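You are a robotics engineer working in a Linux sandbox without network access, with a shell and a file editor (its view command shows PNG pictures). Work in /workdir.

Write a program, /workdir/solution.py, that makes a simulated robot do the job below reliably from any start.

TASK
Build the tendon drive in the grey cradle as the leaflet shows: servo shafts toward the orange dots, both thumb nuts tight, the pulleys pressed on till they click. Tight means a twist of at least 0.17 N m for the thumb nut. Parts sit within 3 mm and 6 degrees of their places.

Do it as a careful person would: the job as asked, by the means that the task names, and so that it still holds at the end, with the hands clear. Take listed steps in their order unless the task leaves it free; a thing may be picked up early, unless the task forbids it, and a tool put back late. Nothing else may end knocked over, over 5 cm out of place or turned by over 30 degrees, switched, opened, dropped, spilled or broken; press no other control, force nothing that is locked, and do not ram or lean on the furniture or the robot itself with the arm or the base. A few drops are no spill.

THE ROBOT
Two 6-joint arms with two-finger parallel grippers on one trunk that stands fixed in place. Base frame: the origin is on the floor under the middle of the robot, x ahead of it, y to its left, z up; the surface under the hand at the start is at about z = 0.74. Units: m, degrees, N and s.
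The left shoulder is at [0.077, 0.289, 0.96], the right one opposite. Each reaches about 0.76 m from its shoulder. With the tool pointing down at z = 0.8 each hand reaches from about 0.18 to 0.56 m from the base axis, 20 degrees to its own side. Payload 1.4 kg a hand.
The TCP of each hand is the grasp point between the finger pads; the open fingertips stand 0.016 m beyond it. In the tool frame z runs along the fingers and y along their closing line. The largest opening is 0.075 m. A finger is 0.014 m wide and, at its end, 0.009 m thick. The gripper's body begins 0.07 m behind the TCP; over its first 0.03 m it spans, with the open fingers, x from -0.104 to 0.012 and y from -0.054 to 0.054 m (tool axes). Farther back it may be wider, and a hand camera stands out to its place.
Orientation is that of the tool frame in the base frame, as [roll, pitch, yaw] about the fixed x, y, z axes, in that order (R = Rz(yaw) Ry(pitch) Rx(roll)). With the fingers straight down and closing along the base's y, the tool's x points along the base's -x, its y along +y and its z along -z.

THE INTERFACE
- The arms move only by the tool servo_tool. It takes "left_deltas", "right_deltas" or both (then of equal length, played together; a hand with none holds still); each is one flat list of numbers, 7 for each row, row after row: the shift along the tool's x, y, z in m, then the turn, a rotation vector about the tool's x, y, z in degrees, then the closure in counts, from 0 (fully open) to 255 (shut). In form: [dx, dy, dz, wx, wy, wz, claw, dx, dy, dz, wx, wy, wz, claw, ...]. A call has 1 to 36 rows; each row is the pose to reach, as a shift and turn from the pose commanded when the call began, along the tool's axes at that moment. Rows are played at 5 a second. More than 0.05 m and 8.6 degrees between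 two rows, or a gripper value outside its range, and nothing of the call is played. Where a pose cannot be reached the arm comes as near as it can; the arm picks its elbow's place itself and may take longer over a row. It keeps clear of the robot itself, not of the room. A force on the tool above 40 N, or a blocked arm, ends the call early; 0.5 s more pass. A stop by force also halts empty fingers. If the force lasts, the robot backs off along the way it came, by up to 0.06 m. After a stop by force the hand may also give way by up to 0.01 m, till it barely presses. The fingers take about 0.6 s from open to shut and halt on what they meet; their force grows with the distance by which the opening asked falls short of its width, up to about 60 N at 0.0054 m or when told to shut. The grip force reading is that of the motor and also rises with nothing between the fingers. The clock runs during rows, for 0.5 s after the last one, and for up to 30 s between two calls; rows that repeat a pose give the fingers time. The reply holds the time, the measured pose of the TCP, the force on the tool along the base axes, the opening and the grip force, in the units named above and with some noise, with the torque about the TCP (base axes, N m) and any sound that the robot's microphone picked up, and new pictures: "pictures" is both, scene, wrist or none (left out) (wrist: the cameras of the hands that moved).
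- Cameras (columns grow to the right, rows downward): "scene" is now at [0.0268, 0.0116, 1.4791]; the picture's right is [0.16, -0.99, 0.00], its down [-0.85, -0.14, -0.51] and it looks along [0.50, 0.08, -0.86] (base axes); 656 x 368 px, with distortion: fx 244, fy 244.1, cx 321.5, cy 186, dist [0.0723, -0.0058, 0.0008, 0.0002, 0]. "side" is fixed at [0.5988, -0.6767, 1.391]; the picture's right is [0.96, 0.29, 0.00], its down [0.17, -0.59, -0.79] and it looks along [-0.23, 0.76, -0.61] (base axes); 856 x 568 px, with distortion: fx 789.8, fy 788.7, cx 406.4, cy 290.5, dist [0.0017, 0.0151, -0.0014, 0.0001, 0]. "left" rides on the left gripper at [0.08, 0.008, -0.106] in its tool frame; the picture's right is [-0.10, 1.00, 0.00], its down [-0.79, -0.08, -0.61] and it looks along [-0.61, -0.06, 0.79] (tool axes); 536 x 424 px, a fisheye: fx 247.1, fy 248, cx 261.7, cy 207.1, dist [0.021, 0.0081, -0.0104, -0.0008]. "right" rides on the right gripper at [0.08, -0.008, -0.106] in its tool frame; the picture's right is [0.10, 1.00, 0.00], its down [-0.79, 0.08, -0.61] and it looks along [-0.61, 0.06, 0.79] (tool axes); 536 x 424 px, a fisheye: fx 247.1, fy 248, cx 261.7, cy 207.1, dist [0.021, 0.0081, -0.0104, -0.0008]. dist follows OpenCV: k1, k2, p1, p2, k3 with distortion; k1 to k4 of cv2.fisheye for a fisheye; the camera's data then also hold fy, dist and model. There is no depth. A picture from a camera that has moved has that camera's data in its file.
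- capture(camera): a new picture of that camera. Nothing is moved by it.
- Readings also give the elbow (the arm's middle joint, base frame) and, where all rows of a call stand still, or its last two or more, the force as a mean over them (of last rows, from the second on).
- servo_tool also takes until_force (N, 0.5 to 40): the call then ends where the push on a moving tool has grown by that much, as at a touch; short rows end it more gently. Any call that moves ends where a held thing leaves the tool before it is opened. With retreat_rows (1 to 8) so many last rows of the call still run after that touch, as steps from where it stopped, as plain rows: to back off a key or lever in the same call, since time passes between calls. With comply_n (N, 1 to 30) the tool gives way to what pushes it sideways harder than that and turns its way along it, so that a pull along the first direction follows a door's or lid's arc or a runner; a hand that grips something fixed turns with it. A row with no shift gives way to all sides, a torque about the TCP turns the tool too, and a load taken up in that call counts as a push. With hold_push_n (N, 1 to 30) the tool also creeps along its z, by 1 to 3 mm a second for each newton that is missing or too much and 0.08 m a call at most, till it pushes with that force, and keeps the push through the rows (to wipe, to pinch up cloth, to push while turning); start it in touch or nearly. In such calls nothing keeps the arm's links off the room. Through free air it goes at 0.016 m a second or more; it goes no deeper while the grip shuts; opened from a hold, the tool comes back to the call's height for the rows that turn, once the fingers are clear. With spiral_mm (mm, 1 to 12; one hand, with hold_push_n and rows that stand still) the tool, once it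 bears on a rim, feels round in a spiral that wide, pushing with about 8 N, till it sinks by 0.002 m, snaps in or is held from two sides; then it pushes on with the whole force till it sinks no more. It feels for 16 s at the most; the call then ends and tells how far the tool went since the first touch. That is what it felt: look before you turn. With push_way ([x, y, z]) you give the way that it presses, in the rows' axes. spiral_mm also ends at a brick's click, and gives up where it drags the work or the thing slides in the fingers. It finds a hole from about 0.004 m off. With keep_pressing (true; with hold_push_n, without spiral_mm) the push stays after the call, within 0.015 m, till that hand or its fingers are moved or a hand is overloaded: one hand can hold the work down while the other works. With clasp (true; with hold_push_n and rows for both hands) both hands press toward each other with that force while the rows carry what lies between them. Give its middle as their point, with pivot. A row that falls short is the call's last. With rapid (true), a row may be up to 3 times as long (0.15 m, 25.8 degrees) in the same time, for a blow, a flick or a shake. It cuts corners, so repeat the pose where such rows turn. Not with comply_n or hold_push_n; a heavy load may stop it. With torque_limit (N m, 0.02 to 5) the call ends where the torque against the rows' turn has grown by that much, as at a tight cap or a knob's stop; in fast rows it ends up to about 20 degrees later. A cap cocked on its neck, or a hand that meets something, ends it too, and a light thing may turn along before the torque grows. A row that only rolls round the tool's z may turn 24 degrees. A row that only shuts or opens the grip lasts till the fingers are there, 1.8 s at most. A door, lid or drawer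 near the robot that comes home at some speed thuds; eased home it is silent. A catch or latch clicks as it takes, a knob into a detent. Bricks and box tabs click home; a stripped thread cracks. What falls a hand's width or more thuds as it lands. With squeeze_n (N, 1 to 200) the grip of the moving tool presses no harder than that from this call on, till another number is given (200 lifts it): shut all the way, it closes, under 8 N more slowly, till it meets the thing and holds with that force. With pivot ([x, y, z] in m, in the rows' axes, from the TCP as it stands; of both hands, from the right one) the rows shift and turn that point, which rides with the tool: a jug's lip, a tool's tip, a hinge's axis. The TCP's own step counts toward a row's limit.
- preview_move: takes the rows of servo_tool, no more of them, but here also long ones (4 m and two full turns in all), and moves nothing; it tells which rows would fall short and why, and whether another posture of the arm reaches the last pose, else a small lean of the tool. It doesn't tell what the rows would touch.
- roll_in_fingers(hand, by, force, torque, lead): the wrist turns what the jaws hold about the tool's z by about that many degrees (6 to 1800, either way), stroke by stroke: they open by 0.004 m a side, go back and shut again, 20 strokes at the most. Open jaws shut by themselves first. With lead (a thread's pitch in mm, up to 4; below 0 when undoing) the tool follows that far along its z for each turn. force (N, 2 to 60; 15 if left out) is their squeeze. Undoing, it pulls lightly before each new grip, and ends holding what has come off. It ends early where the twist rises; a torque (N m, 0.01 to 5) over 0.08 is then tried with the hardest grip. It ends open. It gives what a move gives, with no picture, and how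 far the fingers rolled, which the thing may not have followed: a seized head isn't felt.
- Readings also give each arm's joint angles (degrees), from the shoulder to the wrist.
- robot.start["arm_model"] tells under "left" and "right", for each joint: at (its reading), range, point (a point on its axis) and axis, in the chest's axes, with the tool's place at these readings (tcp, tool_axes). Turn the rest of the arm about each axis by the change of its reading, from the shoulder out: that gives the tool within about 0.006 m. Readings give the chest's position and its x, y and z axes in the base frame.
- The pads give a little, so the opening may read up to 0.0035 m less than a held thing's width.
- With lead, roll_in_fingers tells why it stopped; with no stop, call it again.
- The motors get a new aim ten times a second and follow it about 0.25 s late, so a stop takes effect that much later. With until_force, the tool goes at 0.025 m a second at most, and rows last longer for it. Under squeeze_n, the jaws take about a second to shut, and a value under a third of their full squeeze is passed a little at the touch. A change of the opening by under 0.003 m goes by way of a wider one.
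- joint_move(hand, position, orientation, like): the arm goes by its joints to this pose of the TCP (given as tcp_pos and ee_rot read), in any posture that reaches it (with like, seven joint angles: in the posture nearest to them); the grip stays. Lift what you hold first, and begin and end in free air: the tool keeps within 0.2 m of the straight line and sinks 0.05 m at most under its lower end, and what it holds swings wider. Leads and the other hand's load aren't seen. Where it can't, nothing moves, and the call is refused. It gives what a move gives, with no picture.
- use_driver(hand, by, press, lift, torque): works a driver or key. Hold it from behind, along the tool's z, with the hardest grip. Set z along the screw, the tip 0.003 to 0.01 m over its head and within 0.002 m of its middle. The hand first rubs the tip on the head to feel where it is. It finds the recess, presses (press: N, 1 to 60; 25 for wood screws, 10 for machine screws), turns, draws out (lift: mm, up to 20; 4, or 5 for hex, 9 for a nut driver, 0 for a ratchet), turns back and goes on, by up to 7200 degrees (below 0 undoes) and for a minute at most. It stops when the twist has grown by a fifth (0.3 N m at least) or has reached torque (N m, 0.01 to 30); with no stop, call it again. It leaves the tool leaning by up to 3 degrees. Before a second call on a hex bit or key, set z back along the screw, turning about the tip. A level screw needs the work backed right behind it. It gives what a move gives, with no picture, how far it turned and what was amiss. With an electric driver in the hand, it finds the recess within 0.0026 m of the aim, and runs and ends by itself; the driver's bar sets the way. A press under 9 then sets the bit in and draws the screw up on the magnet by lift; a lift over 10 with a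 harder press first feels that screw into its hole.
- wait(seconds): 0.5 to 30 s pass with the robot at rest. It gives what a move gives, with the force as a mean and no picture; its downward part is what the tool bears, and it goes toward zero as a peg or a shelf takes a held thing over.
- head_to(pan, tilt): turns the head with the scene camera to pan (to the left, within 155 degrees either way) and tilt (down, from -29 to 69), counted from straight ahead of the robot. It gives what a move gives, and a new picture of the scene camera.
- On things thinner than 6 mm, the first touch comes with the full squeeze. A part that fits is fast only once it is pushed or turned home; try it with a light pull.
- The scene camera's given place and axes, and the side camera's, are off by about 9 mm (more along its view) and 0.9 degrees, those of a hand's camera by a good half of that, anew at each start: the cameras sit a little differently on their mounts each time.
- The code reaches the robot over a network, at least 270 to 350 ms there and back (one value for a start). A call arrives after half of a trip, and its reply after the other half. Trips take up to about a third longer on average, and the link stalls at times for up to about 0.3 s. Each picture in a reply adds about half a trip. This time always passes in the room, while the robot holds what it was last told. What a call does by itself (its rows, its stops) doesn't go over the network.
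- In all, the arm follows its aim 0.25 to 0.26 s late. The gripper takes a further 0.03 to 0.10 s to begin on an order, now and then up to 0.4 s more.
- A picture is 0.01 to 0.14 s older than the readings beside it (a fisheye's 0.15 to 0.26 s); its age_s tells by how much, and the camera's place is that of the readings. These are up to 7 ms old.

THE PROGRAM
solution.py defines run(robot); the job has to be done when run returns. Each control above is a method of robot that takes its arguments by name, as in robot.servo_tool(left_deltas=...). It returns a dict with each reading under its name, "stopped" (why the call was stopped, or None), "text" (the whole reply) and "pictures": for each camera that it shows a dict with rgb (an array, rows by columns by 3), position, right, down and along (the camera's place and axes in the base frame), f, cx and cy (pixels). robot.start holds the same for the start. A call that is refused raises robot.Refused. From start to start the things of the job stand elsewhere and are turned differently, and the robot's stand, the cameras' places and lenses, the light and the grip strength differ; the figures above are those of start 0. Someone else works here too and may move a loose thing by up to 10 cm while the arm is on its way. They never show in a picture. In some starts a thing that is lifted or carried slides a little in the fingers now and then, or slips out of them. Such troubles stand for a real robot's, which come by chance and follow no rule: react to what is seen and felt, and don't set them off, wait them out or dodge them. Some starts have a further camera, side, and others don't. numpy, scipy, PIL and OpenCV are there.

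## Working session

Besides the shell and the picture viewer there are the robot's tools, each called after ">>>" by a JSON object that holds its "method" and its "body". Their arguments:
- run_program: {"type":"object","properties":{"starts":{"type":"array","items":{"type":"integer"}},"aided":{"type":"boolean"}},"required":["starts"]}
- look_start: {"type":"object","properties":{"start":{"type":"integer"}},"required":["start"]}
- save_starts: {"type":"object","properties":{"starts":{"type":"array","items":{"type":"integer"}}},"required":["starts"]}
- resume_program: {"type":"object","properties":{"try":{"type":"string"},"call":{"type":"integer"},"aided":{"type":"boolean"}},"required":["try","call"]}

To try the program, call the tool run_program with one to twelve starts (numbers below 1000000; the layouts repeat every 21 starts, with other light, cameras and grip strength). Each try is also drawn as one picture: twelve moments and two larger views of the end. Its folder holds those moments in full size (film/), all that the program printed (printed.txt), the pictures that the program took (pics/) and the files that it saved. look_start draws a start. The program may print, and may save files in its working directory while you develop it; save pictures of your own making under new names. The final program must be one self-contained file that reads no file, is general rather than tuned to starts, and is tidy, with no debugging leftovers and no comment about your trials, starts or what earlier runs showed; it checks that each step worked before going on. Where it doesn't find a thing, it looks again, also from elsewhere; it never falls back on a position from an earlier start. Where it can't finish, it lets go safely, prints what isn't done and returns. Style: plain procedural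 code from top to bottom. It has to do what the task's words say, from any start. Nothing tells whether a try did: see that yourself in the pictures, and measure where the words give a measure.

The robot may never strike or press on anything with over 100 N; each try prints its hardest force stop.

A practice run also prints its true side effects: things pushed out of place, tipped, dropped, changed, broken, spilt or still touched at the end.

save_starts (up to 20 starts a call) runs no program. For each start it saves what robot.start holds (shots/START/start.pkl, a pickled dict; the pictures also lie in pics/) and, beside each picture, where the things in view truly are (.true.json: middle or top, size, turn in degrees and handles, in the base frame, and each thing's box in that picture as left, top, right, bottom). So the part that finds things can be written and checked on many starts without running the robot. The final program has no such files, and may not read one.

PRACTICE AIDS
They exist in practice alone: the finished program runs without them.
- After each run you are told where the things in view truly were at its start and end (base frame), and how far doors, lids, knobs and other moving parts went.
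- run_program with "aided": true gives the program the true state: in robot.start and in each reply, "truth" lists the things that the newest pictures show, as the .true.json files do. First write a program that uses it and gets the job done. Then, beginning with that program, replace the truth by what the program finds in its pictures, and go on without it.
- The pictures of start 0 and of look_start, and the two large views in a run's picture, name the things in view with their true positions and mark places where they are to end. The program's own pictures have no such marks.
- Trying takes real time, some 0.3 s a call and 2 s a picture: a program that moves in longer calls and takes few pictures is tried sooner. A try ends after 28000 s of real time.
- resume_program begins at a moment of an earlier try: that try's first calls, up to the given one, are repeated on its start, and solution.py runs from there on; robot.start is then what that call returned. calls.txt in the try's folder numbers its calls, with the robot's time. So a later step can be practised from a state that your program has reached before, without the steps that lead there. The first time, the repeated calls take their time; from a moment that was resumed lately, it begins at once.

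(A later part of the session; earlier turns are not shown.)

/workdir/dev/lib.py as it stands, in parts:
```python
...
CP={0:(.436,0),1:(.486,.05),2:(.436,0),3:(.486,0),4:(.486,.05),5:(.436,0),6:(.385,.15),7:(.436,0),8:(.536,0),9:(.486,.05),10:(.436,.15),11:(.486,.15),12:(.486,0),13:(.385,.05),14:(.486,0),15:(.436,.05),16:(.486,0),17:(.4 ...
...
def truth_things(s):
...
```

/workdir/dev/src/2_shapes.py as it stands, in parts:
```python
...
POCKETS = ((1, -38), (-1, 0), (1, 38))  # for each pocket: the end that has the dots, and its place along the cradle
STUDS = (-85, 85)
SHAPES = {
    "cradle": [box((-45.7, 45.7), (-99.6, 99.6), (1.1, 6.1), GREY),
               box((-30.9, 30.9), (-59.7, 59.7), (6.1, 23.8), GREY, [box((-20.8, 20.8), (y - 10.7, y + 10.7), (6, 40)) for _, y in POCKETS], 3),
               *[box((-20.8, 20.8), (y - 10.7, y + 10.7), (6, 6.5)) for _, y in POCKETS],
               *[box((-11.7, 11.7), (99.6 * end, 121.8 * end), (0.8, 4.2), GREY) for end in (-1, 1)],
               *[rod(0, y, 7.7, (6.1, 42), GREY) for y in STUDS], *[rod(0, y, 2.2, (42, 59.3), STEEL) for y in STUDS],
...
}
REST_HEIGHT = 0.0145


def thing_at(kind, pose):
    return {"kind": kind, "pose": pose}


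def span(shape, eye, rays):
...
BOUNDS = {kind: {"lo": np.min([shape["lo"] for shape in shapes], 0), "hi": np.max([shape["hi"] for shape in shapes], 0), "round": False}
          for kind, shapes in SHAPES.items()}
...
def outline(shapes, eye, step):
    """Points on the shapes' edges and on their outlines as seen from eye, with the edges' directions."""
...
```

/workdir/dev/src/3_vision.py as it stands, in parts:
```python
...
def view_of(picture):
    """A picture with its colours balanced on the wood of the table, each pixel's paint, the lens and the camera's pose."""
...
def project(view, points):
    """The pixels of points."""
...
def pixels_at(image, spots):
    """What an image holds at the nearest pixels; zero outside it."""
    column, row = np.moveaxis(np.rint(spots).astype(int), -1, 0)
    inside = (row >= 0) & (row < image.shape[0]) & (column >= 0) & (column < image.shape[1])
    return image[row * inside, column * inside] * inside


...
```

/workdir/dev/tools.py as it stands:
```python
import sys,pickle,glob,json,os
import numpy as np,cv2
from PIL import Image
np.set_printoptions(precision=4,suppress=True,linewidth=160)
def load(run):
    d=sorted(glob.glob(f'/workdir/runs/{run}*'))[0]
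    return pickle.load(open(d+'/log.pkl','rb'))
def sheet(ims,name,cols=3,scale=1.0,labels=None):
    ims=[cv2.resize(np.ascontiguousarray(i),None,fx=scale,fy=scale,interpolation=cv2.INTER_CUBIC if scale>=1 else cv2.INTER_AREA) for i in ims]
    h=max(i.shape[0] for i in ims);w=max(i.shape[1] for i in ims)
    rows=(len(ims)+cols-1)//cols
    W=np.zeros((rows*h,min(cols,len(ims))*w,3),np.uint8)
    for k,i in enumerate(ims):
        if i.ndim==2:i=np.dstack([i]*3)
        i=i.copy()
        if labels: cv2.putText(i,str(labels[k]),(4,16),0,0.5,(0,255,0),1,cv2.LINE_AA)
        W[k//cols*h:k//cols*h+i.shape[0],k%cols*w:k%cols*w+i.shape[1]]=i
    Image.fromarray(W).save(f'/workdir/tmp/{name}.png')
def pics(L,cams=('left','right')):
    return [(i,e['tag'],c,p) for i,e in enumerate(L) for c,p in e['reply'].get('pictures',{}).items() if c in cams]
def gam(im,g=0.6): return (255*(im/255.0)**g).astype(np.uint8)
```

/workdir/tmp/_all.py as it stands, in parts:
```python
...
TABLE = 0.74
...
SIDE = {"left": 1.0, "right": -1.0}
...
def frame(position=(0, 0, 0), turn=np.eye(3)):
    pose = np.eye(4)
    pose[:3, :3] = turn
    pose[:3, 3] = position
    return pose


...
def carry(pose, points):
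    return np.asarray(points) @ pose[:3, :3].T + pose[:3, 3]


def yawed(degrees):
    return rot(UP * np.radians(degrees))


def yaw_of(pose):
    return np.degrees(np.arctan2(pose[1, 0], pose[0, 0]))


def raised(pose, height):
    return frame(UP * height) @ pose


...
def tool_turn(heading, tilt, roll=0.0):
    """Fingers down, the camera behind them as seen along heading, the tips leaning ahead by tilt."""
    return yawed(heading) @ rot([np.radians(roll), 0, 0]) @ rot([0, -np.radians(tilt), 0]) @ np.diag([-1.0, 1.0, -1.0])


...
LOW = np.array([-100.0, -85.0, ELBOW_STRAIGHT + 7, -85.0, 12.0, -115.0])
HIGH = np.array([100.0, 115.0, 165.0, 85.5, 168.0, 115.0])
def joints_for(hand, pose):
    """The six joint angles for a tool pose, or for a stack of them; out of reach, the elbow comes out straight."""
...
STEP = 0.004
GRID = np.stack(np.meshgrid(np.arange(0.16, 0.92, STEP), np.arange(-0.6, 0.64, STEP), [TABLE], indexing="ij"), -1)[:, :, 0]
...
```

View /workdir/tmp/a.png

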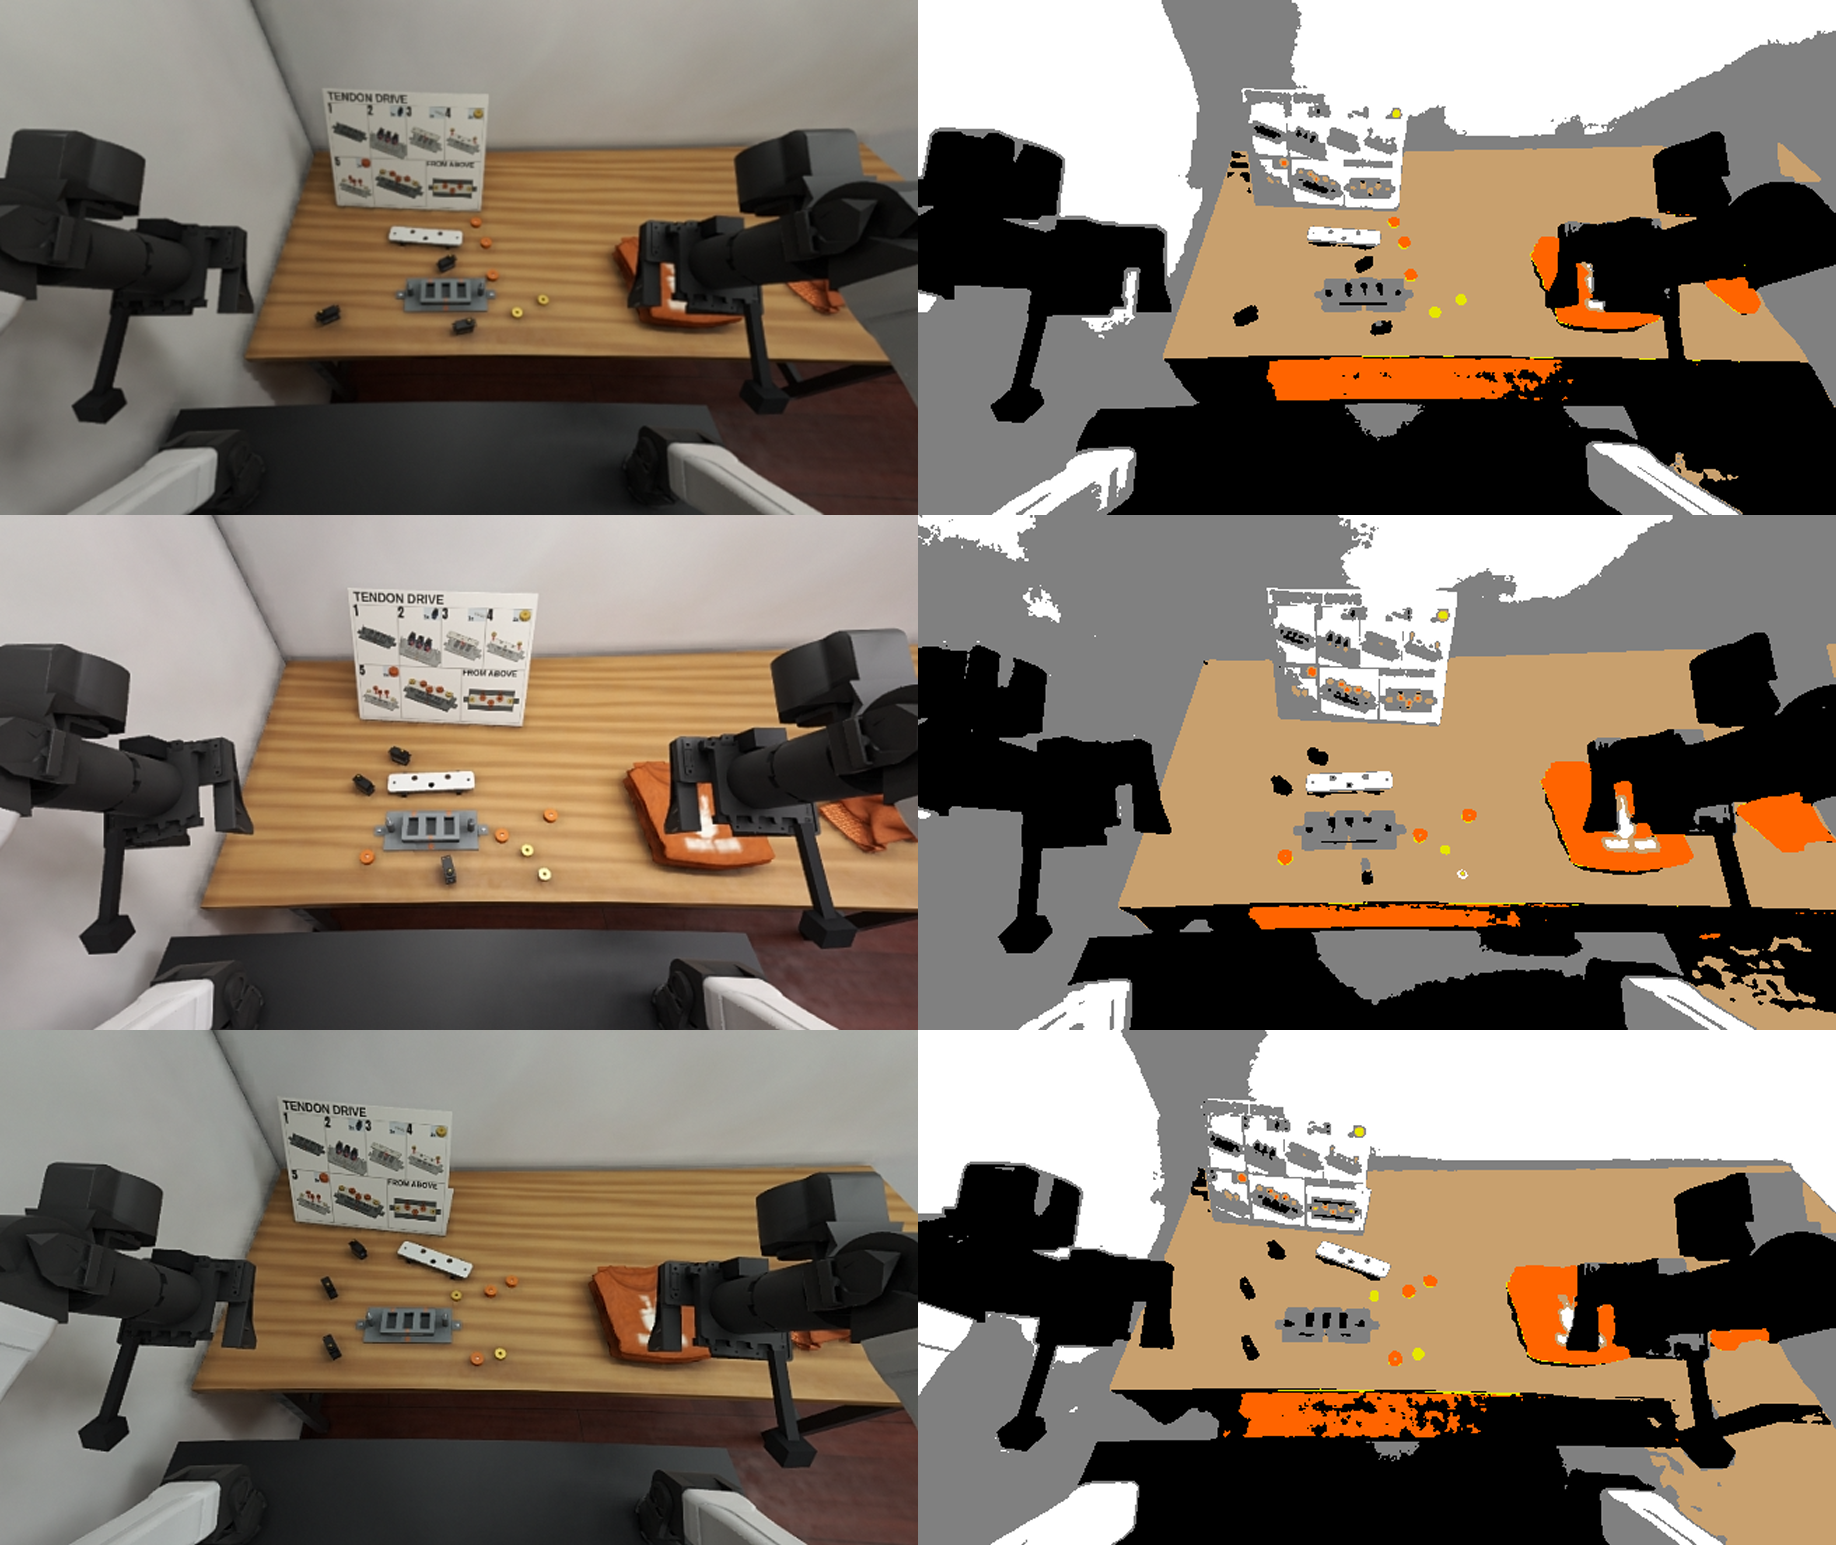

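```bash
cd /workdir; cat > dev/src/4_planning.py <<'E'


# ---------------------------------------------------------------- choosing grasps

def gripper_points():
    """Points on the gripper in mm: x, y, z, and how far each moves with the opening."""
    points = []
    for z in range(16, -45, -4):
        front, thick = np.interp(-z, (-16, -1, 19, 36, 45), (-6, -16, -32, -49, -62)), np.interp(-z, (-16, 12, 35, 50), (8, 9, 16, 22))
        points += itertools.product(np.linspace(front, 7.5, int(-front / 7) + 3), (0, thick), [z])
    points += itertools.product(np.linspace(-100, 8, 8), (0, 12, 25), [-45])
    fingers = [(x, y * side, z, side / 2) for x, y, z in points for side in (-1, 1)]
    body = itertools.product(np.linspace(-104, 12, 6), np.linspace(-54, 54, 6), [-70], [0])
    camera = itertools.product((68, 84, 100), (-24, -8, 8, 24), (-124, -96), [0])
    return np.array([*fingers, *body, *camera], float)


GRIPPER = gripper_points()
MARGINS, CRAMPED = (2, 4, 7, 12, 20), (np.inf, 9, 5, 2.5, 1, 0)  # room beside the gripper in mm; the cost by how many of these it has
HOVER = 0.055
SPINS = np.array([frame(turn=yawed(angle)) for angle in range(0, 360, 10)])


def gripper_at(poses, gap):
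    """The gripper's points for a tool pose, or for a stack of them."""
    points = GRIPPER[:, :3] / 1e3 + np.outer(GRIPPER[:, 3], [0, gap, 0])
    return points @ np.swapaxes(poses[..., :3, :3], -1, -2) + poses[..., None, :3, 3]


def grasp_at(heading, tilt, place, lowest, roll=0.0):
    """The tool's pose on a thing, with the pads at a place and their lowest corner at a height."""
    turn = tool_turn(heading, tilt, roll)
    return frame([*(place - 0.008 * turn[:2, 2]), lowest - 0.016 * turn[2, 2] + 0.007 * abs(turn[2, 0])], turn)


def grasps_for(kind):
    """For each way to hold a part: the tool's pose on it, the width there, the cost, and whether it serves for fitting the part."""
    if kind == "servo":
        rows = [(grasp_at(heading, tilt, (0, 0), 0.0215), 0.054 if heading % 180 else 0.0196, tilt / 12 + 3 * (heading % 180 > 0),
                 heading % 180 == 0 and tilt <= 35) for heading in (0, 90, 180, 270) for tilt in range(0, 56, 5)]
    elif kind == "plate":
        rows = [(grasp_at(heading, tilt, (0, along / 1e3), -0.003 - 0.023 * np.tan(np.radians(abs(roll))), roll), 0.0468,
                 abs(tilt) / 15 + abs(along) / 12 + abs(roll) / 1.5, True) for heading in (-90, 90) for tilt in range(-20, 41, 10)
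                for along in (-85, -40, -20, 0, 20, 40, 85) for roll in (-12, -6, 0, 6, 12)]
    else:
        rows = [(grasp_at(0, tilt, (0, 0), 0.002), 2 * BOUNDS[kind]["hi"][0], tilt / 8, tilt <= 30) for tilt in range(0, 56, 5)]
    return dict(zip(("pose", "width", "cost", "fits"), map(np.array, zip(*rows))))


GRASPS = {kind: grasps_for(kind) for kind in ("servo", "plate", "nut", "pulley")}


def cells_of(points):
    return ((points[..., :2] - GRID[0, 0, :2] + STEP / 2) * 1e3)[..., ::-1]


def reliefs_of(ground, things):
    """Maps of the height of all that stands on the table, a pixel to a mm, each widened by one of the margins."""
    heights = cv2.resize(ground, None, fx=STEP * 1e3, fy=STEP * 1e3, interpolation=cv2.INTER_NEAREST)
    solids = [carry(thing["pose"], outline([shape], np.ones(3), 0.002)[0]) for thing in things for shape in SHAPES[thing["kind"]]]
    for points in sorted(solids, key=lambda points: points[:, 2].max()):
        cv2.fillConvexPoly(heights, cv2.convexHull(np.rint(cells_of(points)).astype(np.int32)), points[:, 2].max() - TABLE + 0.002)
    reliefs = []
    for growth in np.diff((0, *MARGINS)):
        heights = cv2.dilate(heights, cv2.getStructuringElement(cv2.MORPH_ELLIPSE, (2 * growth + 1, 2 * growth + 1)))
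        reliefs.append(heights)
    return reliefs


def room_in_joints(arm, poses):
    """By how many degrees the joint nearest to its limit stays within it."""
    joints = joints_for(arm["hand"], poses)
    return np.minimum(joints - LOW, HIGH - joints).min(-1) - 0.0 if "offsets" not in arm else \
        np.minimum(joints - np.maximum(LOW, LOW + arm["offsets"]), HIGH + arm["offsets"] - joints).min(-1)


def costs_at(arm, poses, gaps, reliefs, hover=HOVER):
    """How ill the tool comes down to each of a stack of poses; infinite where it can't."""
    room = np.minimum(room_in_joints(arm, poses), room_in_joints(arm, raised(poses, hover)))
    costs = np.where(room > 0, 3 / (1 + np.abs(room) / 4), np.inf)
    gaps = np.broadcast_to(gaps, costs.shape)
    for gap in np.unique(gaps):
        some = (room > 0) & (gaps == gap)
        points = gripper_at(poses[some], gap)
        cells = cells_of(points)
        costs[some] += np.take(CRAMPED, sum((points[..., 2] - TABLE > pixels_at(relief, cells)).all(-1) for relief in reliefs))
    return costs


def grasp_costs(arm, kind, pose, spare, reliefs, hover=HOVER):
    """The costs of all grasps of a part at a pose, by grasp and by spin; only round parts have more than one spin."""
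    grasps, spins = GRASPS[kind], SPINS if kind in ("nut", "pulley") else SPINS[:1]
    return costs_at(arm, pose @ spins @ grasps["pose"][:, None], np.minimum(grasps["width"][:, None] + spare, 0.075), reliefs, hover)


def longest_stroke(costs):
    """The spin at which the longest clockwise run of possible spins begins, and its length in degrees."""
    runs = [np.argmax(np.isinf(np.roll(costs[::-1], first + 1))) for first in range(len(costs))]
    return int(np.argmax(runs)), 10 * (max(runs) - 1)


def fitting_costs(arm, kind, pose, reliefs):
    """Like grasp_costs, for putting a part in its place in the cradle; a nut needs room for long strokes."""
    costs = grasp_costs(arm, kind, pose, 0.007, reliefs, 0.04) + np.where(GRASPS[kind]["fits"], 0, np.inf)[:, None]
    for row in costs if kind == "nut" else ():
        first, length = longest_stroke(np.where(row < 8, row, np.inf))
        row[:] = np.inf
        row[first] = 400 / length if length >= 40 else np.inf
    return costs


def best_move(arm, thing, picking, goal, placing):
    """The cheapest grasp to take a thing to a goal with, given the costs at both ends."""
    grasps = GRASPS[thing["kind"]]
    totals = picking.min(1) + placing.min(1) + grasps["cost"]
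    best = totals.argmin()
    return {"arm": arm, "thing": thing, "cost": totals[best], "width": grasps["width"][best], "grasp": grasps["pose"][best],
            "spin": SPINS[picking[best].argmin()], "goal": goal @ SPINS[placing[best].argmin()], "place": None}


def free_spots(job, kind, reliefs):
    """Places on the bare table with room for a part of this kind, those nearest to the cradle's near side first."""
    room = distance_transform_edt(reliefs[0][::4, ::4] == 0) * STEP
    spots = GRID[::6, ::6][room[::6, ::6] > np.linalg.norm(BOUNDS[kind]["hi"][:2]) + 0.02]
    return spots[np.argsort(np.linalg.norm(spots - job["built"][0]["pose"][:3, 3] + [0.1, 0, 0], axis=1))]


def plan_move(job, kind, places):
    """The best next move: one of the loose parts of this kind to one of the places, or to a spot from which it can get there."""
    arms, cradle = job["arms"], job["built"][0]["pose"]
    reliefs = reliefs_of(job["ground"], job["built"] + job["loose"])
    ends = [(arm, number, cradle @ place, fitting_costs(arm, kind, cradle @ place, reliefs)) for arm in arms for number, place in places.items()]

    def direct_move(thing, picking):
        return min((dict(best_move(arm, thing, picking[arm["hand"]], goal, placing), place=number)
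                    for arm, number, goal, placing in ends), key=lambda move: move["cost"])

    def picking_at(pose, reliefs):
        return {arm["hand"]: grasp_costs(arm, kind, pose, 0.014, reliefs) for arm in arms}

    starts = [(thing, picking_at(thing["pose"], reliefs_of(job["ground"], job["built"] + [other for other in job["loose"] if other is not thing])))
              for thing in job["loose"] if thing["kind"] == kind]
    best = min((direct_move(thing, picking) for thing, picking in starts), key=lambda move: move["cost"])
    for spot in free_spots(job, kind, reliefs)[:60:2] if best["cost"] > 13 else ():
        for turn in SPINS[::36 if kind in ("nut", "pulley") else 3]:
            pose = frame(spot) @ turn
            there = picking_at(pose, reliefs)
            onward = direct_move(thing_at(kind, pose), there)["cost"] + 6
            for (thing, picking), arm in itertools.product(starts, arms) if onward < best["cost"] else ():
                move = best_move(arm, thing, picking[arm["hand"]], pose, there[arm["hand"]])
                move["cost"] = move["cost"] / 2 + onward
                best = min(best, move, key=lambda move: move["cost"])
    return best
E
python3 - <<'E'
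p='/workdir/dev/src/4_planning.py';s=open(p).read()
s=s.replace('''    return np.minimum(joints - LOW, HIGH - joints).min(-1) - 0.0 if "offsets" not in arm else \\
        np.minimum(joints - np.maximum(LOW, LOW + arm["offsets"]), HIGH + arm["offsets"] - joints).min(-1)
''','''    return np.minimum(joints - np.maximum(LOW, LOW + arm["offsets"]), HIGH + arm["offsets"] - joints).min(-1)
''')
open(p,'w').write(s)
p='/workdir/dev/src/2_shapes.py';s=open(p).read()
s=s.replace('''REST_HEIGHT = 0.0145
''','''REST_HEIGHT = 0.0145
PLACES = {  # where the parts belong, in the cradle's frame and in the leaflet's order
    "servo": [frame([0, y / 1e3, 0.006], yawed(90 - 90 * end)) for end, y in POCKETS],
    "plate": [frame([0, 0, 0.0428])],
    "nut": [frame([0, y / 1e3, 0.0475]) for y in STUDS],
    "pulley": [frame([0.01 * end, y / 1e3, 0.049]) for end, y in POCKETS]}
''')
open(p,'w').write(s)
E
python3 - <<'E'
import pickle,numpy as np
st=pickle.load(open('/workdir/shots/0/start.pkl','rb'))
for j in st['arm_model']['left']['joints'] if 'joints' in st['arm_model']['left'] else [st['arm_model']['left']]: print(j)
E
cat > tmp/t21.py <<'E'
import sys;sys.path.insert(0,'/workdir/dev')
from lib import *
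for s in (map(int,sys.argv[1:]) if len(sys.argv)>1 else range(21)):
    T=truth_things(s);cx,cy=CP[s]
    ground=np.zeros(GRID.shape[:2],np.float32);ground[GRID[...,1]>cy+0.40]=0.4;ground[GRID[...,0]<cx-0.135]=0.05
    ground[(GRID[...,0]>cx+0.275)&(GRID[...,1]>cy-0.12)]=0.4;ground[(GRID[...,1]<cy-0.42)]=0.05
    job=dict(arms=[dict(hand=h,offsets=np.zeros(6)) for h in SIDE],built=T[:1],loose=T[1:],ground=ground)
    out=[];t0=time.time()
    for kind in PLACES:
        places=dict(enumerate(PLACES[kind]));out.append('| '+kind[:2])
        while places and any(t['kind']==kind for t in job['loose']):
            m=plan_move(job,kind,places)
            if np.isinf(m['cost']): out.append('FAIL');job['loose']=[t for t in job['loose'] if t['kind']!=kind];break
            g=m['grasp'];tilt=np.degrees(np.arcsin(-g[2,0]));roll=np.degrees(np.arcsin(g[2,1]))
            out.append('%s%s%.0f%s(%.0f)'%(m['arm']['hand'][0].upper(),'*' if m['place'] is None else '',tilt,'/%.0f/%.0f'%(g[1,3]*1e3,roll) if kind=='plate' else 'e' if m['width']>0.05 else '',m['cost']))
            job['loose']=[t for t in job['loose'] if t is not m['thing']]
            if m['place'] is None: job['loose'].append(thing_at(kind,m['goal']))
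            else: job['built'].append(thing_at(kind,m['goal']));del places[m['place']]
    print(s,' '.join(out),'%.0fs'%(time.time()-t0),flush=True)
E
python3 tmp/t21.py
```

```text
{'at': [33.52, 20.17, 0.0, 80.78, 78.84, 89.69, 33.41], 'range': [[-148.0, 173.0], [-88.0, 118.0], [0.0, 0.0], [2.0, 175.0], [-88.0, 88.0], [2.0, 178.0], [-118.0, 118.0]], 'point': [[0.06, 0.3, -0.0409], [0.0767, 0.2889, 0.0], [0.0767, 0.2889, 0.0], [0.1525, 0.2387, 0.2478], [0.3626, 0.0996, 0.2602], [0.3958, 0.0776, 0.1864], [0.3628, 0.0992, 0.1509]], 'axis': [[0.0, 0.0, -1.0], [0.5522, 0.8337, 0.0], [0.0, 0.0, 0.0], [0.5522, 0.8337, 0.0], [0.5522, 0.8337, 0.0], [0.8337, -0.5522, 0.0037], [-0.0001, 0.0066, 1.0]], 'slides': [False, False, False, False, False, False, False], 'tcp': [0.3188, 0.0984, 0.0199], 'tool_axes': [[-1.0, 0.0018, -0.0001], [0.0018, 1.0, -0.0066], [0.0001, -0.0066, -1.0]]}
0 | se L-0(1) L-0(7) L20(7) | pl R40/-90/-6(18) | nu FAIL | pu R-0(3) R20(5) R*50(12) R10(3) 10s
1 | se L5(1) L20(8) L*5(13) L10(7) | pl L40/90/0(13) | nu FAIL | pu R20(4) R25(5) R30(7) 7s
2 | se L-0(2) L15(8) FAIL | pl L40/90/0(13) | nu FAIL | pu R-0(1) L-0(2) R15(4) 6s
3 | se L15(2) R5(10) L*-0(13) L10(7) | pl R30/-24/0(7) | nu FAIL | pu R-0(2) L-0(3) R*45(13) L10(3) 10s
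4 | se L5(2) L-0(9) R*-0(14) R15(7) | pl FAIL | nu L-0(2) R*40(12) R10(3) | pu R20(4) R25(5) FAIL 11s
5 | se L5(1) L*5(13) L-0(6) L*40e(16) R-0(6) | pl L40/-15/0(8) | nu FAIL | pu L-0(2) R-0(2) R20(4) 11s
6 | se L-0(1) L-0(6) L*-0(12) L-0(6) | pl L30/24/0(7) | nu FAIL | pu L-0(2) L-0(2) L30(6) 8s
7 | se L5(1) L35(13) L10(16) | pl L10/21/0(6) | nu FAIL | pu R-0(2) R-0(2) R20(4) 9s
8 | se L25(3) L20(7) L30(8) | pl FAIL | nu L15(5) FAIL | pu R20(4) L20(5) L*-0(13) L30(6) 8s
9 | se L5(2) L25(4) L*40(14) L5(6) | pl FAIL | nu R10(3) L30(7) | pu L5(3) R20(4) FAIL 9s
10 | se L-0(2) L-0(6) FAIL | pl L-0/-20/0(6) | nu FAIL | pu L-0(1) L10(4) L20(4) 7s
11 | se L-0(1) L35(10) FAIL | pl L-20/23/-6(13) | nu FAIL | pu L-0(1) L-0(2) L20(4) 8s
12 | se L15(3) L20(10) L*55(15) R5(7) | pl L40/90/0(13) | nu FAIL | pu L-0(2) R-0(2) R-0(6) 6s
13 | se L-0(1) L-0(6) R*50(14) L-0(6) | pl L10/21/0(6) | nu FAIL | pu R-0(2) L5(2) R10(3) 7s
14 | se R15(2) L*-0(13) L5(7) L*-0(14) L20(8) | pl L40/90/6(18) | nu FAIL | pu R-0(2) R-0(3) R20(4) 10s
15 | se L-0(1) L-0(6) L-0(11) | pl L40/90/0(13) | nu FAIL | pu R-0(2) R-0(2) R20(4) 3s
16 | se L15(2) L10(7) L*35e(17) L20(7) | pl FAIL | nu R5(3) FAIL | pu R-0(2) R-0(2) L5(3) 8s
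17 | se L-0(1) L*-0(12) L-0(6) L*55(14) L-0(6) | pl R40/-90/0(12) | nu FAIL | pu L-0(2) R-0(3) R30(5) 8s
18 | se L-0(1) L-0(6) L-0(7) | pl L10/21/0(6) | nu FAIL | pu R-0(2) R25(5) FAIL 5s
19 | se L-0(1) L-0(7) L*-0(12) L-0(6) | pl R10/-21/0(6) | nu FAIL | pu L-0(2) R-0(2) L5(5) 7s
20 | se L-0(1) L*-0(12) L-0(6) L*15e(14) L-0(6) | pl L30/24/0(7) | nu FAIL | pu L-0(2) L-0(2) L5(2) 9s
```

```bash
cd /workdir; cat > tmp/t22.py <<'E'
import sys;sys.path.insert(0,'/workdir/dev')
from lib import *
np.set_printoptions(precision=0,linewidth=250)
for s in (2,10,11,7):
    T=truth_things(s);cx,cy=CP[s]
    ground=np.zeros(GRID.shape[:2],np.float32)
    for t in T:
        if t['kind']=='servo':
            R=reliefs_of(ground,[o for o in T if o is not t])
            print(s,np.round(t['pose'][:2,3]*1e3),round(yaw_of(t['pose'])))
            for h in SIDE:
                c=grasp_costs(dict(hand=h,offsets=np.zeros(6)),'servo',t['pose'],0.014,R)[:,0]
                print('   ',h[0],' '.join('%2.0f'%v if v<99 else ' .' for v in c))
E
python3 tmp/t22.py
```

```text
2 [324.  20.] -113
    l  0  0  0  0  0  0  0  0  0  5  9  .  0  0  0  0  0  0  0  0  0  0  0  1  1  1  2  3  .  .  .  .  .  .  .  .  .  .  .  .  .  .  .  .  .  .  .  .
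    r  .  .  .  .  .  .  .  .  .  .  .  .  0  0  0  0  0  0  0  0  0  0  0  0  0  0  0  0  0  0  0  0  0  0  0  0  1  1  1  1  1  2  .  .  .  .  .  .
2 [404. 173.] 30
    l  0  0  0  0  0  0  0  0  0  0  0  0  .  .  .  .  .  .  .  .  .  .  .  .  .  .  .  .  .  .  .  .  .  .  .  .  0  0  0  0  0  0  0  0  0  0  0  0
    r  .  .  .  .  .  .  0  0  0  0  0  0  .  .  .  .  .  .  .  .  .  .  .  .  .  .  .  .  .  .  .  .  .  .  .  .  .  .  .  .  .  .  .  .  .  .  .  .
2 [511.  19.] 113
    l  .  .  .  .  .  .  .  .  .  .  .  .  .  .  .  .  .  .  .  .  .  .  .  .  .  .  .  2  1  1  1  1  1  1  1  3  .  .  .  1  0  0  0  0  0  0  1  5
    r  .  .  .  .  .  .  .  .  .  .  .  .  .  .  .  .  .  .  .  .  .  .  .  .  .  .  .  .  .  .  .  .  .  .  .  .  .  .  .  .  1  0  0  0  0  0  1  5
10 [309. 193.] -93
    l  0  0  0  0  0  0  0  0  0  0  0  1  1  0  0  0  0  1  1  1  2  .  .  .  1  1  1  2  .  .  .  .  .  .  .  .  .  .  .  .  .  .  .  .  .  .  .  .
    r  .  .  .  .  .  .  .  .  .  .  .  .  .  .  .  .  .  .  1  1  0  0  0  0  .  .  .  .  1  0  0  0  0  0  1  3  .  .  .  .  .  .  .  .  .  .  .  .
10 [357. 152.] 63
    l  1  1  1  1  1  2  2  2  2  2  .  .  .  .  .  .  .  .  .  .  .  .  .  .  1  1  1  1  1  2  2  2  2  4  .  .  0  0  0  0  0  0  0  1  1  1  1  2
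    r  .  .  .  2  1  1  1  1  1  1  1  1  .  .  .  .  .  .  .  .  .  .  .  .  .  .  .  .  .  .  .  .  .  .  .  .  .  .  .  .  .  .  .  .  .  .  .  .
10 [460. 329.] -49
    l  0  0  0  0  0  0  0  0  0  0  0  0  0  0  0  0  0  0  0  0  0  0  0  3  .  .  .  .  .  .  .  .  .  .  .  .  .  .  .  .  .  .  .  .  .  .  .  .
    r  .  .  .  .  .  .  .  .  .  .  .  .  .  .  .  .  .  .  .  .  .  .  .  .  .  .  .  .  .  .  .  .  .  .  .  .  .  .  .  .  .  .  .  .  .  .  .  .
11 [458. 410.] 176
    l  .  .  .  .  .  .  .  .  .  .  .  .  1  1  1  1  2  .  .  .  .  .  .  .  0  0  0  0  0  0  0  0  0  0  0  0  0  0  0  0  0  0  0  0  0  1  3  3
    r  .  .  .  .  .  .  .  .  .  .  .  .  .  .  .  .  .  .  .  .  .  .  .  .  .  .  .  .  .  .  .  .  .  .  .  .  .  .  .  .  .  .  .  .  .  .  .  .
11 [665. 336.] -36
    l  .  .  .  .  .  .  .  2  0  0  0  0  .  .  .  .  .  .  .  .  .  1  0  .  .  .  .  .  .  .  .  .  .  .  .  .  .  .  .  .  .  .  .  .  .  .  .  .
    r  .  .  .  .  .  .  .  .  .  .  .  .  .  .  .  .  .  .  .  .  .  .  .  .  .  .  .  .  .  .  .  .  .  .  .  .  .  .  .  .  .  .  .  .  .  .  .  .
11 [763. 372.] 36
    l  .  .  .  .  .  .  .  .  .  .  .  .  .  .  .  .  .  .  .  .  .  .  .  .  .  .  .  .  .  .  .  .  .  .  .  .  .  .  .  .  .  .  .  .  .  .  .  .
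    r  .  .  .  .  .  .  .  .  .  .  .  .  .  .  .  .  .  .  .  .  .  .  .  .  .  .  .  .  .  .  .  .  .  .  .  .  .  .  .  .  .  .  .  .  .  .  .  .
7 [332.  -8.] -67
    l  0  0  0  0  0  0  0  0  0  0  0  0  0  0  0  0  0  0  0  0  0  0  0  0  .  .  .  .  .  .  .  .  .  .  .  .  1  1  1  1  2  3  .  .  .  .  .  .
    r  1  1  2  .  .  .  .  .  .  .  .  .  0  0  0  0  0  0  0  0  0  0  0  0  0  0  0  0  0  0  0  0  0  0  0  0  .  .  .  .  .  .  .  .  .  .  .  .
7 [502. 229.] 160
    l  .  .  .  .  .  .  .  .  .  .  .  .  1  1  1  1  1  1  1  2  .  .  .  .  1  0  0  0  0  0  0  0  0  0  0  0  0  0  0  0  0  0  0  1  1  5  .  .
    r  .  .  .  .  .  .  .  .  .  .  .  .  .  .  .  .  .  .  .  .  .  .  .  .  .  .  .  .  .  .  .  .  .  .  .  .  .  .  .  .  .  .  .  .  .  .  .  .
7 [637. 238.] 33
    l  .  .  .  .  .  .  1  0  0  0  0  .  .  .  .  .  .  .  .  .  .  .  .  .  .  .  .  .  .  .  .  .  .  .  .  .  .  .  .  .  .  .  .  1  0  0  0  0
    r  .  .  .  .  .  .  .  .  .  .  .  .  .  .  .  .  .  .  .  .  .  .  .  .  .  .  .  .  .  .  .  .  .  .  .  .  .  .  .  .  .  .  .  .  .  .  .  .
```

```bash
cd /workdir; cat > tmp/t22.py <<'E'
import sys;sys.path.insert(0,'/workdir/dev')
from lib import *
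np.set_printoptions(precision=0,linewidth=250)
s=2;T=truth_things(s);C=T[0]['pose'];ground=np.zeros(GRID.shape[:2],np.float32)
for free in range(3):
    R=reliefs_of(ground,T[:1]+[thing_at('servo',C@p) for k,p in enumerate(PLACES['servo']) if k!=free])
    for h in SIDE:
        c=fitting_costs(dict(hand=h,offsets=np.zeros(6)),'servo',C@PLACES['servo'][free],R)[:,0]
        print(free,h[0],' '.join('%2.0f'%v if v<99 else ' .' for v in c))
arm=dict(hand='left',offsets=np.zeros(6))
P=frame([.763,.372,.74],yawed(36))
for skew in (0,-10,-15,-20):
  for back in (0,0.012):
    print(skew,back,[round(room_in_joints(arm,raised(P@grasp_at(skew,t,(-back,0),0.0215),0.03)),0) for t in range(45,75,5)],[round((gripper_at(P@grasp_at(skew,t,(-back,0),0.0215),0.03)[:,2].min()-0.74)*1e3) for t in range(45,75,5)])
E
python3 tmp/t22.py
```

```text
0 l  .  6  6  5  5  5  5  5  .  .  .  .  .  .  .  .  .  .  .  .  .  .  .  .  .  .  .  .  .  .  .  .  .  .  .  .  .  .  .  .  .  .  .  .  .  .  .  .
0 r  6  5  5  5  5  5  5  5  .  .  .  .  .  .  .  .  .  .  .  .  .  .  .  .  .  .  .  .  .  .  .  .  .  .  .  .  .  .  .  .  .  .  .  .  .  .  .  .
1 l  .  .  .  .  .  .  .  .  .  .  .  .  .  .  .  .  .  .  .  .  .  .  .  .  6  6  5  5  5  5  5  5  .  .  .  .  .  .  .  .  .  .  .  .  .  .  .  .
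1 r  .  .  .  .  .  .  .  .  .  .  .  .  .  .  .  .  .  .  .  .  .  .  .  .  6  6  5  5  5  5  5  5  .  .  .  .  .  .  .  .  .  .  .  .  .  .  .  .
2 l  6  5  5  5  5  5  5  5  .  .  .  .  .  .  .  .  .  .  .  .  .  .  .  .  .  .  .  .  .  .  .  .  .  .  .  .  .  .  .  .  .  .  .  .  .  .  .  .
2 r  .  6  6  5  5  5  5  5  .  .  .  .  .  .  .  .  .  .  .  .  .  .  .  .  .  .  .  .  .  .  .  .  .  .  .  .  .  .  .  .  .  .  .  .  .  .  .  .
0 0 [np.float64(-7.0), np.float64(-7.0), np.float64(-7.0), np.float64(-7.0), np.float64(15.0), np.float64(25.0)] [21, 21, 10, -3, -15, -28]
0 0.012 [np.float64(-7.0), np.float64(-7.0), np.float64(-7.0), np.float64(12.0), np.float64(24.0), np.float64(32.0)] [21, 21, 10, -3, -15, -28]
-10 0 [np.float64(-7.0), np.float64(-7.0), np.float64(-7.0), np.float64(17.0), np.float64(28.0), np.float64(35.0)] [21, 21, 10, -3, -15, -28]
-10 0.012 [np.float64(-7.0), np.float64(-7.0), np.float64(11.0), np.float64(26.0), np.float64(35.0), np.float64(41.0)] [21, 21, 10, -3, -15, -28]
-15 0 [np.float64(-7.0), np.float64(-7.0), np.float64(1.0), np.float64(22.0), np.float64(32.0), np.float64(38.0)] [21, 21, 10, -3, -15, -28]
-15 0.012 [np.float64(-7.0), np.float64(-7.0), np.float64(17.0), np.float64(30.0), np.float64(38.0), np.float64(44.0)] [21, 21, 10, -3, -15, -28]
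-20 0 [np.float64(-7.0), np.float64(-7.0), np.float64(8.0), np.float64(25.0), np.float64(34.0), np.float64(40.0)] [21, 21, 10, -3, -15, -28]
-20 0.012 [np.float64(-7.0), np.float64(-7.0), np.float64(20.0), np.float64(32.0), np.float64(40.0), np.float64(46.0)] [21, 21, 10, -3, -15, -28]
```

```bash
cd /workdir; python3 - <<'E'
p='/workdir/dev/src/4_planning.py';s=open(p).read()
old=s[s.index('def grasp_at('):s.index('GRASPS = ')]
new='''def grasp_at(heading, tilt, place, lowest):
    """The tool's pose on a thing, with the pads at a place and their lowest corner at a height."""
    turn = tool_turn(heading, tilt)
    return frame([*(place - 0.008 * turn[:2, 2]), lowest - 0.016 * turn[2, 2] + 0.007 * abs(turn[2, 0])], turn)


def grasps_for(kind):
    """For each way to hold a part: the tool's pose on it, the width there, the opening to come with, the cost,
    and whether the part can be fitted so or only be brought nearer."""
    if kind == "servo":
        rows = [(grasp_at(heading, tilt, (0, 0), 0.0215), 0.0196, 0.034, tilt / 12, tilt <= 35) for heading in (0, 180) for tilt in range(0, 56, 5)]
        rows += [(grasp_at(heading, tilt, (0, 0), 0.0215), 0.054, 0.068, 3 + tilt / 12, False) for heading in (90, 270) for tilt in range(0, 56, 5)]
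        rows += [(grasp_at(90 - 90 * end + skew, 55, (-0.012 * end, 0), 0.0215), 0.0196, 0.04, 9, False) for end in (-1, 1) for skew in (-14, 0, 14)]
    elif kind == "plate":
        rows = [(grasp_at(heading, tilt, (0, along / 1e3), -0.004), 0.0468, 0.062, abs(tilt) / 15 + abs(along) / 10, True)
                for heading in (-90, 90) for tilt in range(-20, 41, 10) for along in range(-40, 41, 10)]
        rows += [(grasp_at(heading, tilt, (0.01, 0), 0.001), 0.062, 0.067, 6 + abs(tilt - 45) / 5, False) for heading in (0, 180) for tilt in (40, 45)]
    else:
        width, lowest = 2 * BOUNDS[kind]["hi"][0], 0.003 if kind == "nut" else 0.002
        rows = [(grasp_at(0, tilt, (0, 0), lowest), width, width + 0.014, tilt / 8, tilt <= 30) for tilt in range(0, 51, 5)]
        rows += [(grasp_at(0, 52, (-back, 0), 0.003), width, width + 0.014, 8 + 500 * back, False) for back in (0, 0.003, 0.006)]
    return dict(zip(("pose", "width", "gap", "cost", "fits"), map(np.array, zip(*rows))))


'''
s=s.replace(old,new)
s=s.replace('''def grasp_costs(arm, kind, pose, spare, reliefs, hover=HOVER):''','''def grasp_costs(arm, kind, pose, gaps, reliefs, hover=HOVER):''')
s=s.replace('''    grasps, spins = GRASPS[kind], SPINS if kind in ("nut", "pulley") else SPINS[:1]
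    return costs_at(arm, pose @ spins @ grasps["pose"][:, None], np.minimum(grasps["width"][:, None] + spare, 0.075), reliefs, hover)
''','''    spins = SPINS if kind in ROUND else SPINS[:1]
    return costs_at(arm, pose @ spins @ GRASPS[kind]["pose"][:, None], gaps[:, None], reliefs, hover)
''')
s=s.replace('grasp_costs(arm, kind, pose, 0.007, reliefs, 0.04)','grasp_costs(arm, kind, pose, GRASPS[kind]["width"] + LOOSE, reliefs, 0.04)')
s=s.replace('grasp_costs(arm, kind, pose, 0.014, reliefs)','grasp_costs(arm, kind, pose, GRASPS[kind]["gap"], reliefs)')
s=s.replace('HOVER = 0.055\n','HOVER, LOOSE = 0.055, 0.007\n')
s=s.replace('''"width": grasps["width"][best], "grasp"''','''"width": grasps["width"][best], "gap": grasps["gap"][best], "grasp"''')
s=s.replace('kind in ("nut", "pulley")','kind in ROUND')
open(p,'w').write(s)
p='/workdir/dev/src/2_shapes.py';s=open(p).read()
s=s.replace('REST_HEIGHT = 0.0145\n','ROUND = ("nut", "pulley")\nREST_HEIGHT = 0.0145\n')
open(p,'w').write(s)
p='/workdir/dev/src/3_vision.py';s=open(p).read()
s=s.replace('in ("nut", "pulley")','in ROUND')
open(p,'w').write(s)
p='/workdir/tmp/t21.py';s=open(p).read()
s=s.replace("ground[GRID[...,0]<cx-0.135]=0.05","ground[GRID[...,0]<cx-0.155]=0.0001").replace("'/%.0f/%.0f'%(g[1,3]*1e3,roll)","'/%.0f'%((g[1,3]+0.008*g[1,2])*1e3)")
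open(p,'w').write(s)
E
python3 tmp/t21.py 0 1 2 3 4 5 6 7 8 9 10 > tmp/o1.txt & python3 tmp/t21.py 11 12 13 14 15 16 17 18 19 20 > tmp/o2.txt; wait; cat tmp/o1.txt tmp/o2.txt
```

```text
0 | se L-0(1) L-0(6) L20(7) | pl FAIL | nu R-0(2) R20(6) | pu R-0(3) R20(5) R*50(12) L10(3) 7s
1 | se L5(1) L20(8) L*5(13) L10(7) | pl FAIL | nu R10(3) L30(7) | pu R20(4) R25(5) R30(7) 6s
2 | se R5(1) L-0(6) L*40(14) R-0(6) | pl FAIL | nu R15(5) L*45(11) L-0(2) | pu R-0(2) L-0(2) R15(4) 8s
3 | se L15(2) R5(8) L*-0(13) L5(7) | pl R30/-20(7) | nu R*40(12) L5(3) FAIL | pu R-0(2) L15(4) R*45(13) R10(3) 10s
4 | se L5(1) L-0(8) R*-0(14) R15(7) | pl FAIL | nu L-0(2) R*40(12) R10(3) | pu R20(4) R25(5) FAIL 9s
5 | se L5(1) L*5(13) L-0(6) L*40e(15) R-0(6) | pl L40/-20(8) | nu R-0(2) L5(4) | pu L-0(2) R-0(2) R20(4) 10s
6 | se L-0(1) L-0(6) L*-0(12) L-0(6) | pl L30/20(7) | nu L-0(2) R25(6) | pu L-0(2) L-0(2) L30(6) 6s
7 | se R5(1) L*-0(12) L-0(6) L35(13) | pl L10/20(6) | nu R20(5) R*50(12) L-0(2) | pu R-0(2) R-0(2) R20(4) 13s
8 | se L25(3) L20(7) L30(8) | pl FAIL | nu L15(5) FAIL | pu L20(4) R20(4) R30(6) 6s
9 | se L5(2) L25(4) L*45(15) L5(6) | pl FAIL | nu R10(3) L30(7) | pu L5(3) R20(4) FAIL 12s
10 | se L-0(1) L-0(6) L-0(6) | pl L-0/0(6) | nu L-0(3) L-0(3) | pu L-0(2) L10(4) L20(4) 3s
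11 | se L-0(1) L35(10) FAIL | pl FAIL | nu L-0(2) L15(5) | pu L-0(1) L-0(2) L20(4) 8s
12 | se R15(2) R5(7) L*40(15) L5(7) | pl FAIL | nu R5(3) L20(5) | pu R-0(2) L-0(2) R10(3) 8s
13 | se L-0(1) L-0(6) R*50(14) L-0(6) | pl L10/20(6) | nu R-0(2) L-0(3) | pu R-0(2) L-0(2) L10(3) 6s
14 | se R15(2) L*-0(13) L5(7) L*-0(14) L20(7) | pl FAIL | nu L5(3) R25(5) | pu R-0(2) R-0(3) R20(4) 9s
15 | se L-0(1) L-0(6) L-0(6) | pl L40/30(12) | nu L-0(2) L15(4) | pu R-0(2) L-0(2) R-0(2) 2s
16 | se L15(2) L10(7) L*35e(17) L20(7) | pl FAIL | nu R5(3) FAIL | pu R-0(2) L-0(2) R10(3) 8s
17 | se L-0(1) L*-0(12) L-0(6) L*55(14) L-0(6) | pl R40/-40(15) | nu R5(3) L20(5) | pu L-0(2) R-0(3) R30(5) 12s
18 | se L-0(1) L-0(6) L-0(7) | pl L10/20(6) | nu L-0(2) R-0(2) | pu R-0(2) R25(5) FAIL 5s
19 | se L-0(1) L-0(7) L*-0(12) L-0(6) | pl R10/-20(6) | nu L-0(2) L-0(2) | pu L-0(2) R-0(2) L10(3) 7s
20 | se L-0(1) L*-0(12) L-0(6) L*15e(14) L-0(6) | pl L30/20(7) | nu R5(3) R*25(10) L-0(2) | pu L-0(2) L-0(2) L-0(2) 14s
```

```bash
cd /workdir; cat > tmp/t23.py <<'E'
import sys;sys.path.insert(0,'/workdir/dev')
from lib import *
L=load('005_start0');sc=view_of(pics(L,('scene',))[1][3]);sd=view_of(pics(L,('side',))[0][3])
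def ray(v,uv):
    r=least_squares(lambda a:project(v,carry(v['pose'],[a[0],a[1],1]))-uv,[0,0]).x;return v['pose'][:3,:3]@np.r_[r,1]
def on_table(v,uv): r=ray(v,uv);e=v['pose'][:3,3];return e+r*(0.74-e[2])/r[2]
print(on_table(sc,np.array([480,208])/1.4),on_table(sd,np.array([680,480])),on_table(sc,np.array([335,207])/1.4),on_table(sd,np.array([703,258])))
n=np.cross(ray(sd,np.array([703,258])),ray(sd,np.array([856,82])));r=ray(sc,np.array([323,88])/1.4);e=sc['pose'][:3,3]
print(e+r*((sd['pose'][:3,3]-e)@n)/(r@n))
for uv in ([245,357],[600,360],[290,230]): print(on_table(sc,np.array(uv)/1.4))
E
python3 tmp/t23.py
```

```text
[ 0.7207 -0.0886  0.74  ] [ 0.7194 -0.0979  0.74  ] [0.7238 0.3339 0.74  ] [0.7414 0.3182 0.74  ]
[0.8473 0.3042 1.0192]
[0.2853 0.4415 0.74  ]
[ 0.2756 -0.3244  0.74  ]
[0.6375 0.4399 0.74  ]
```

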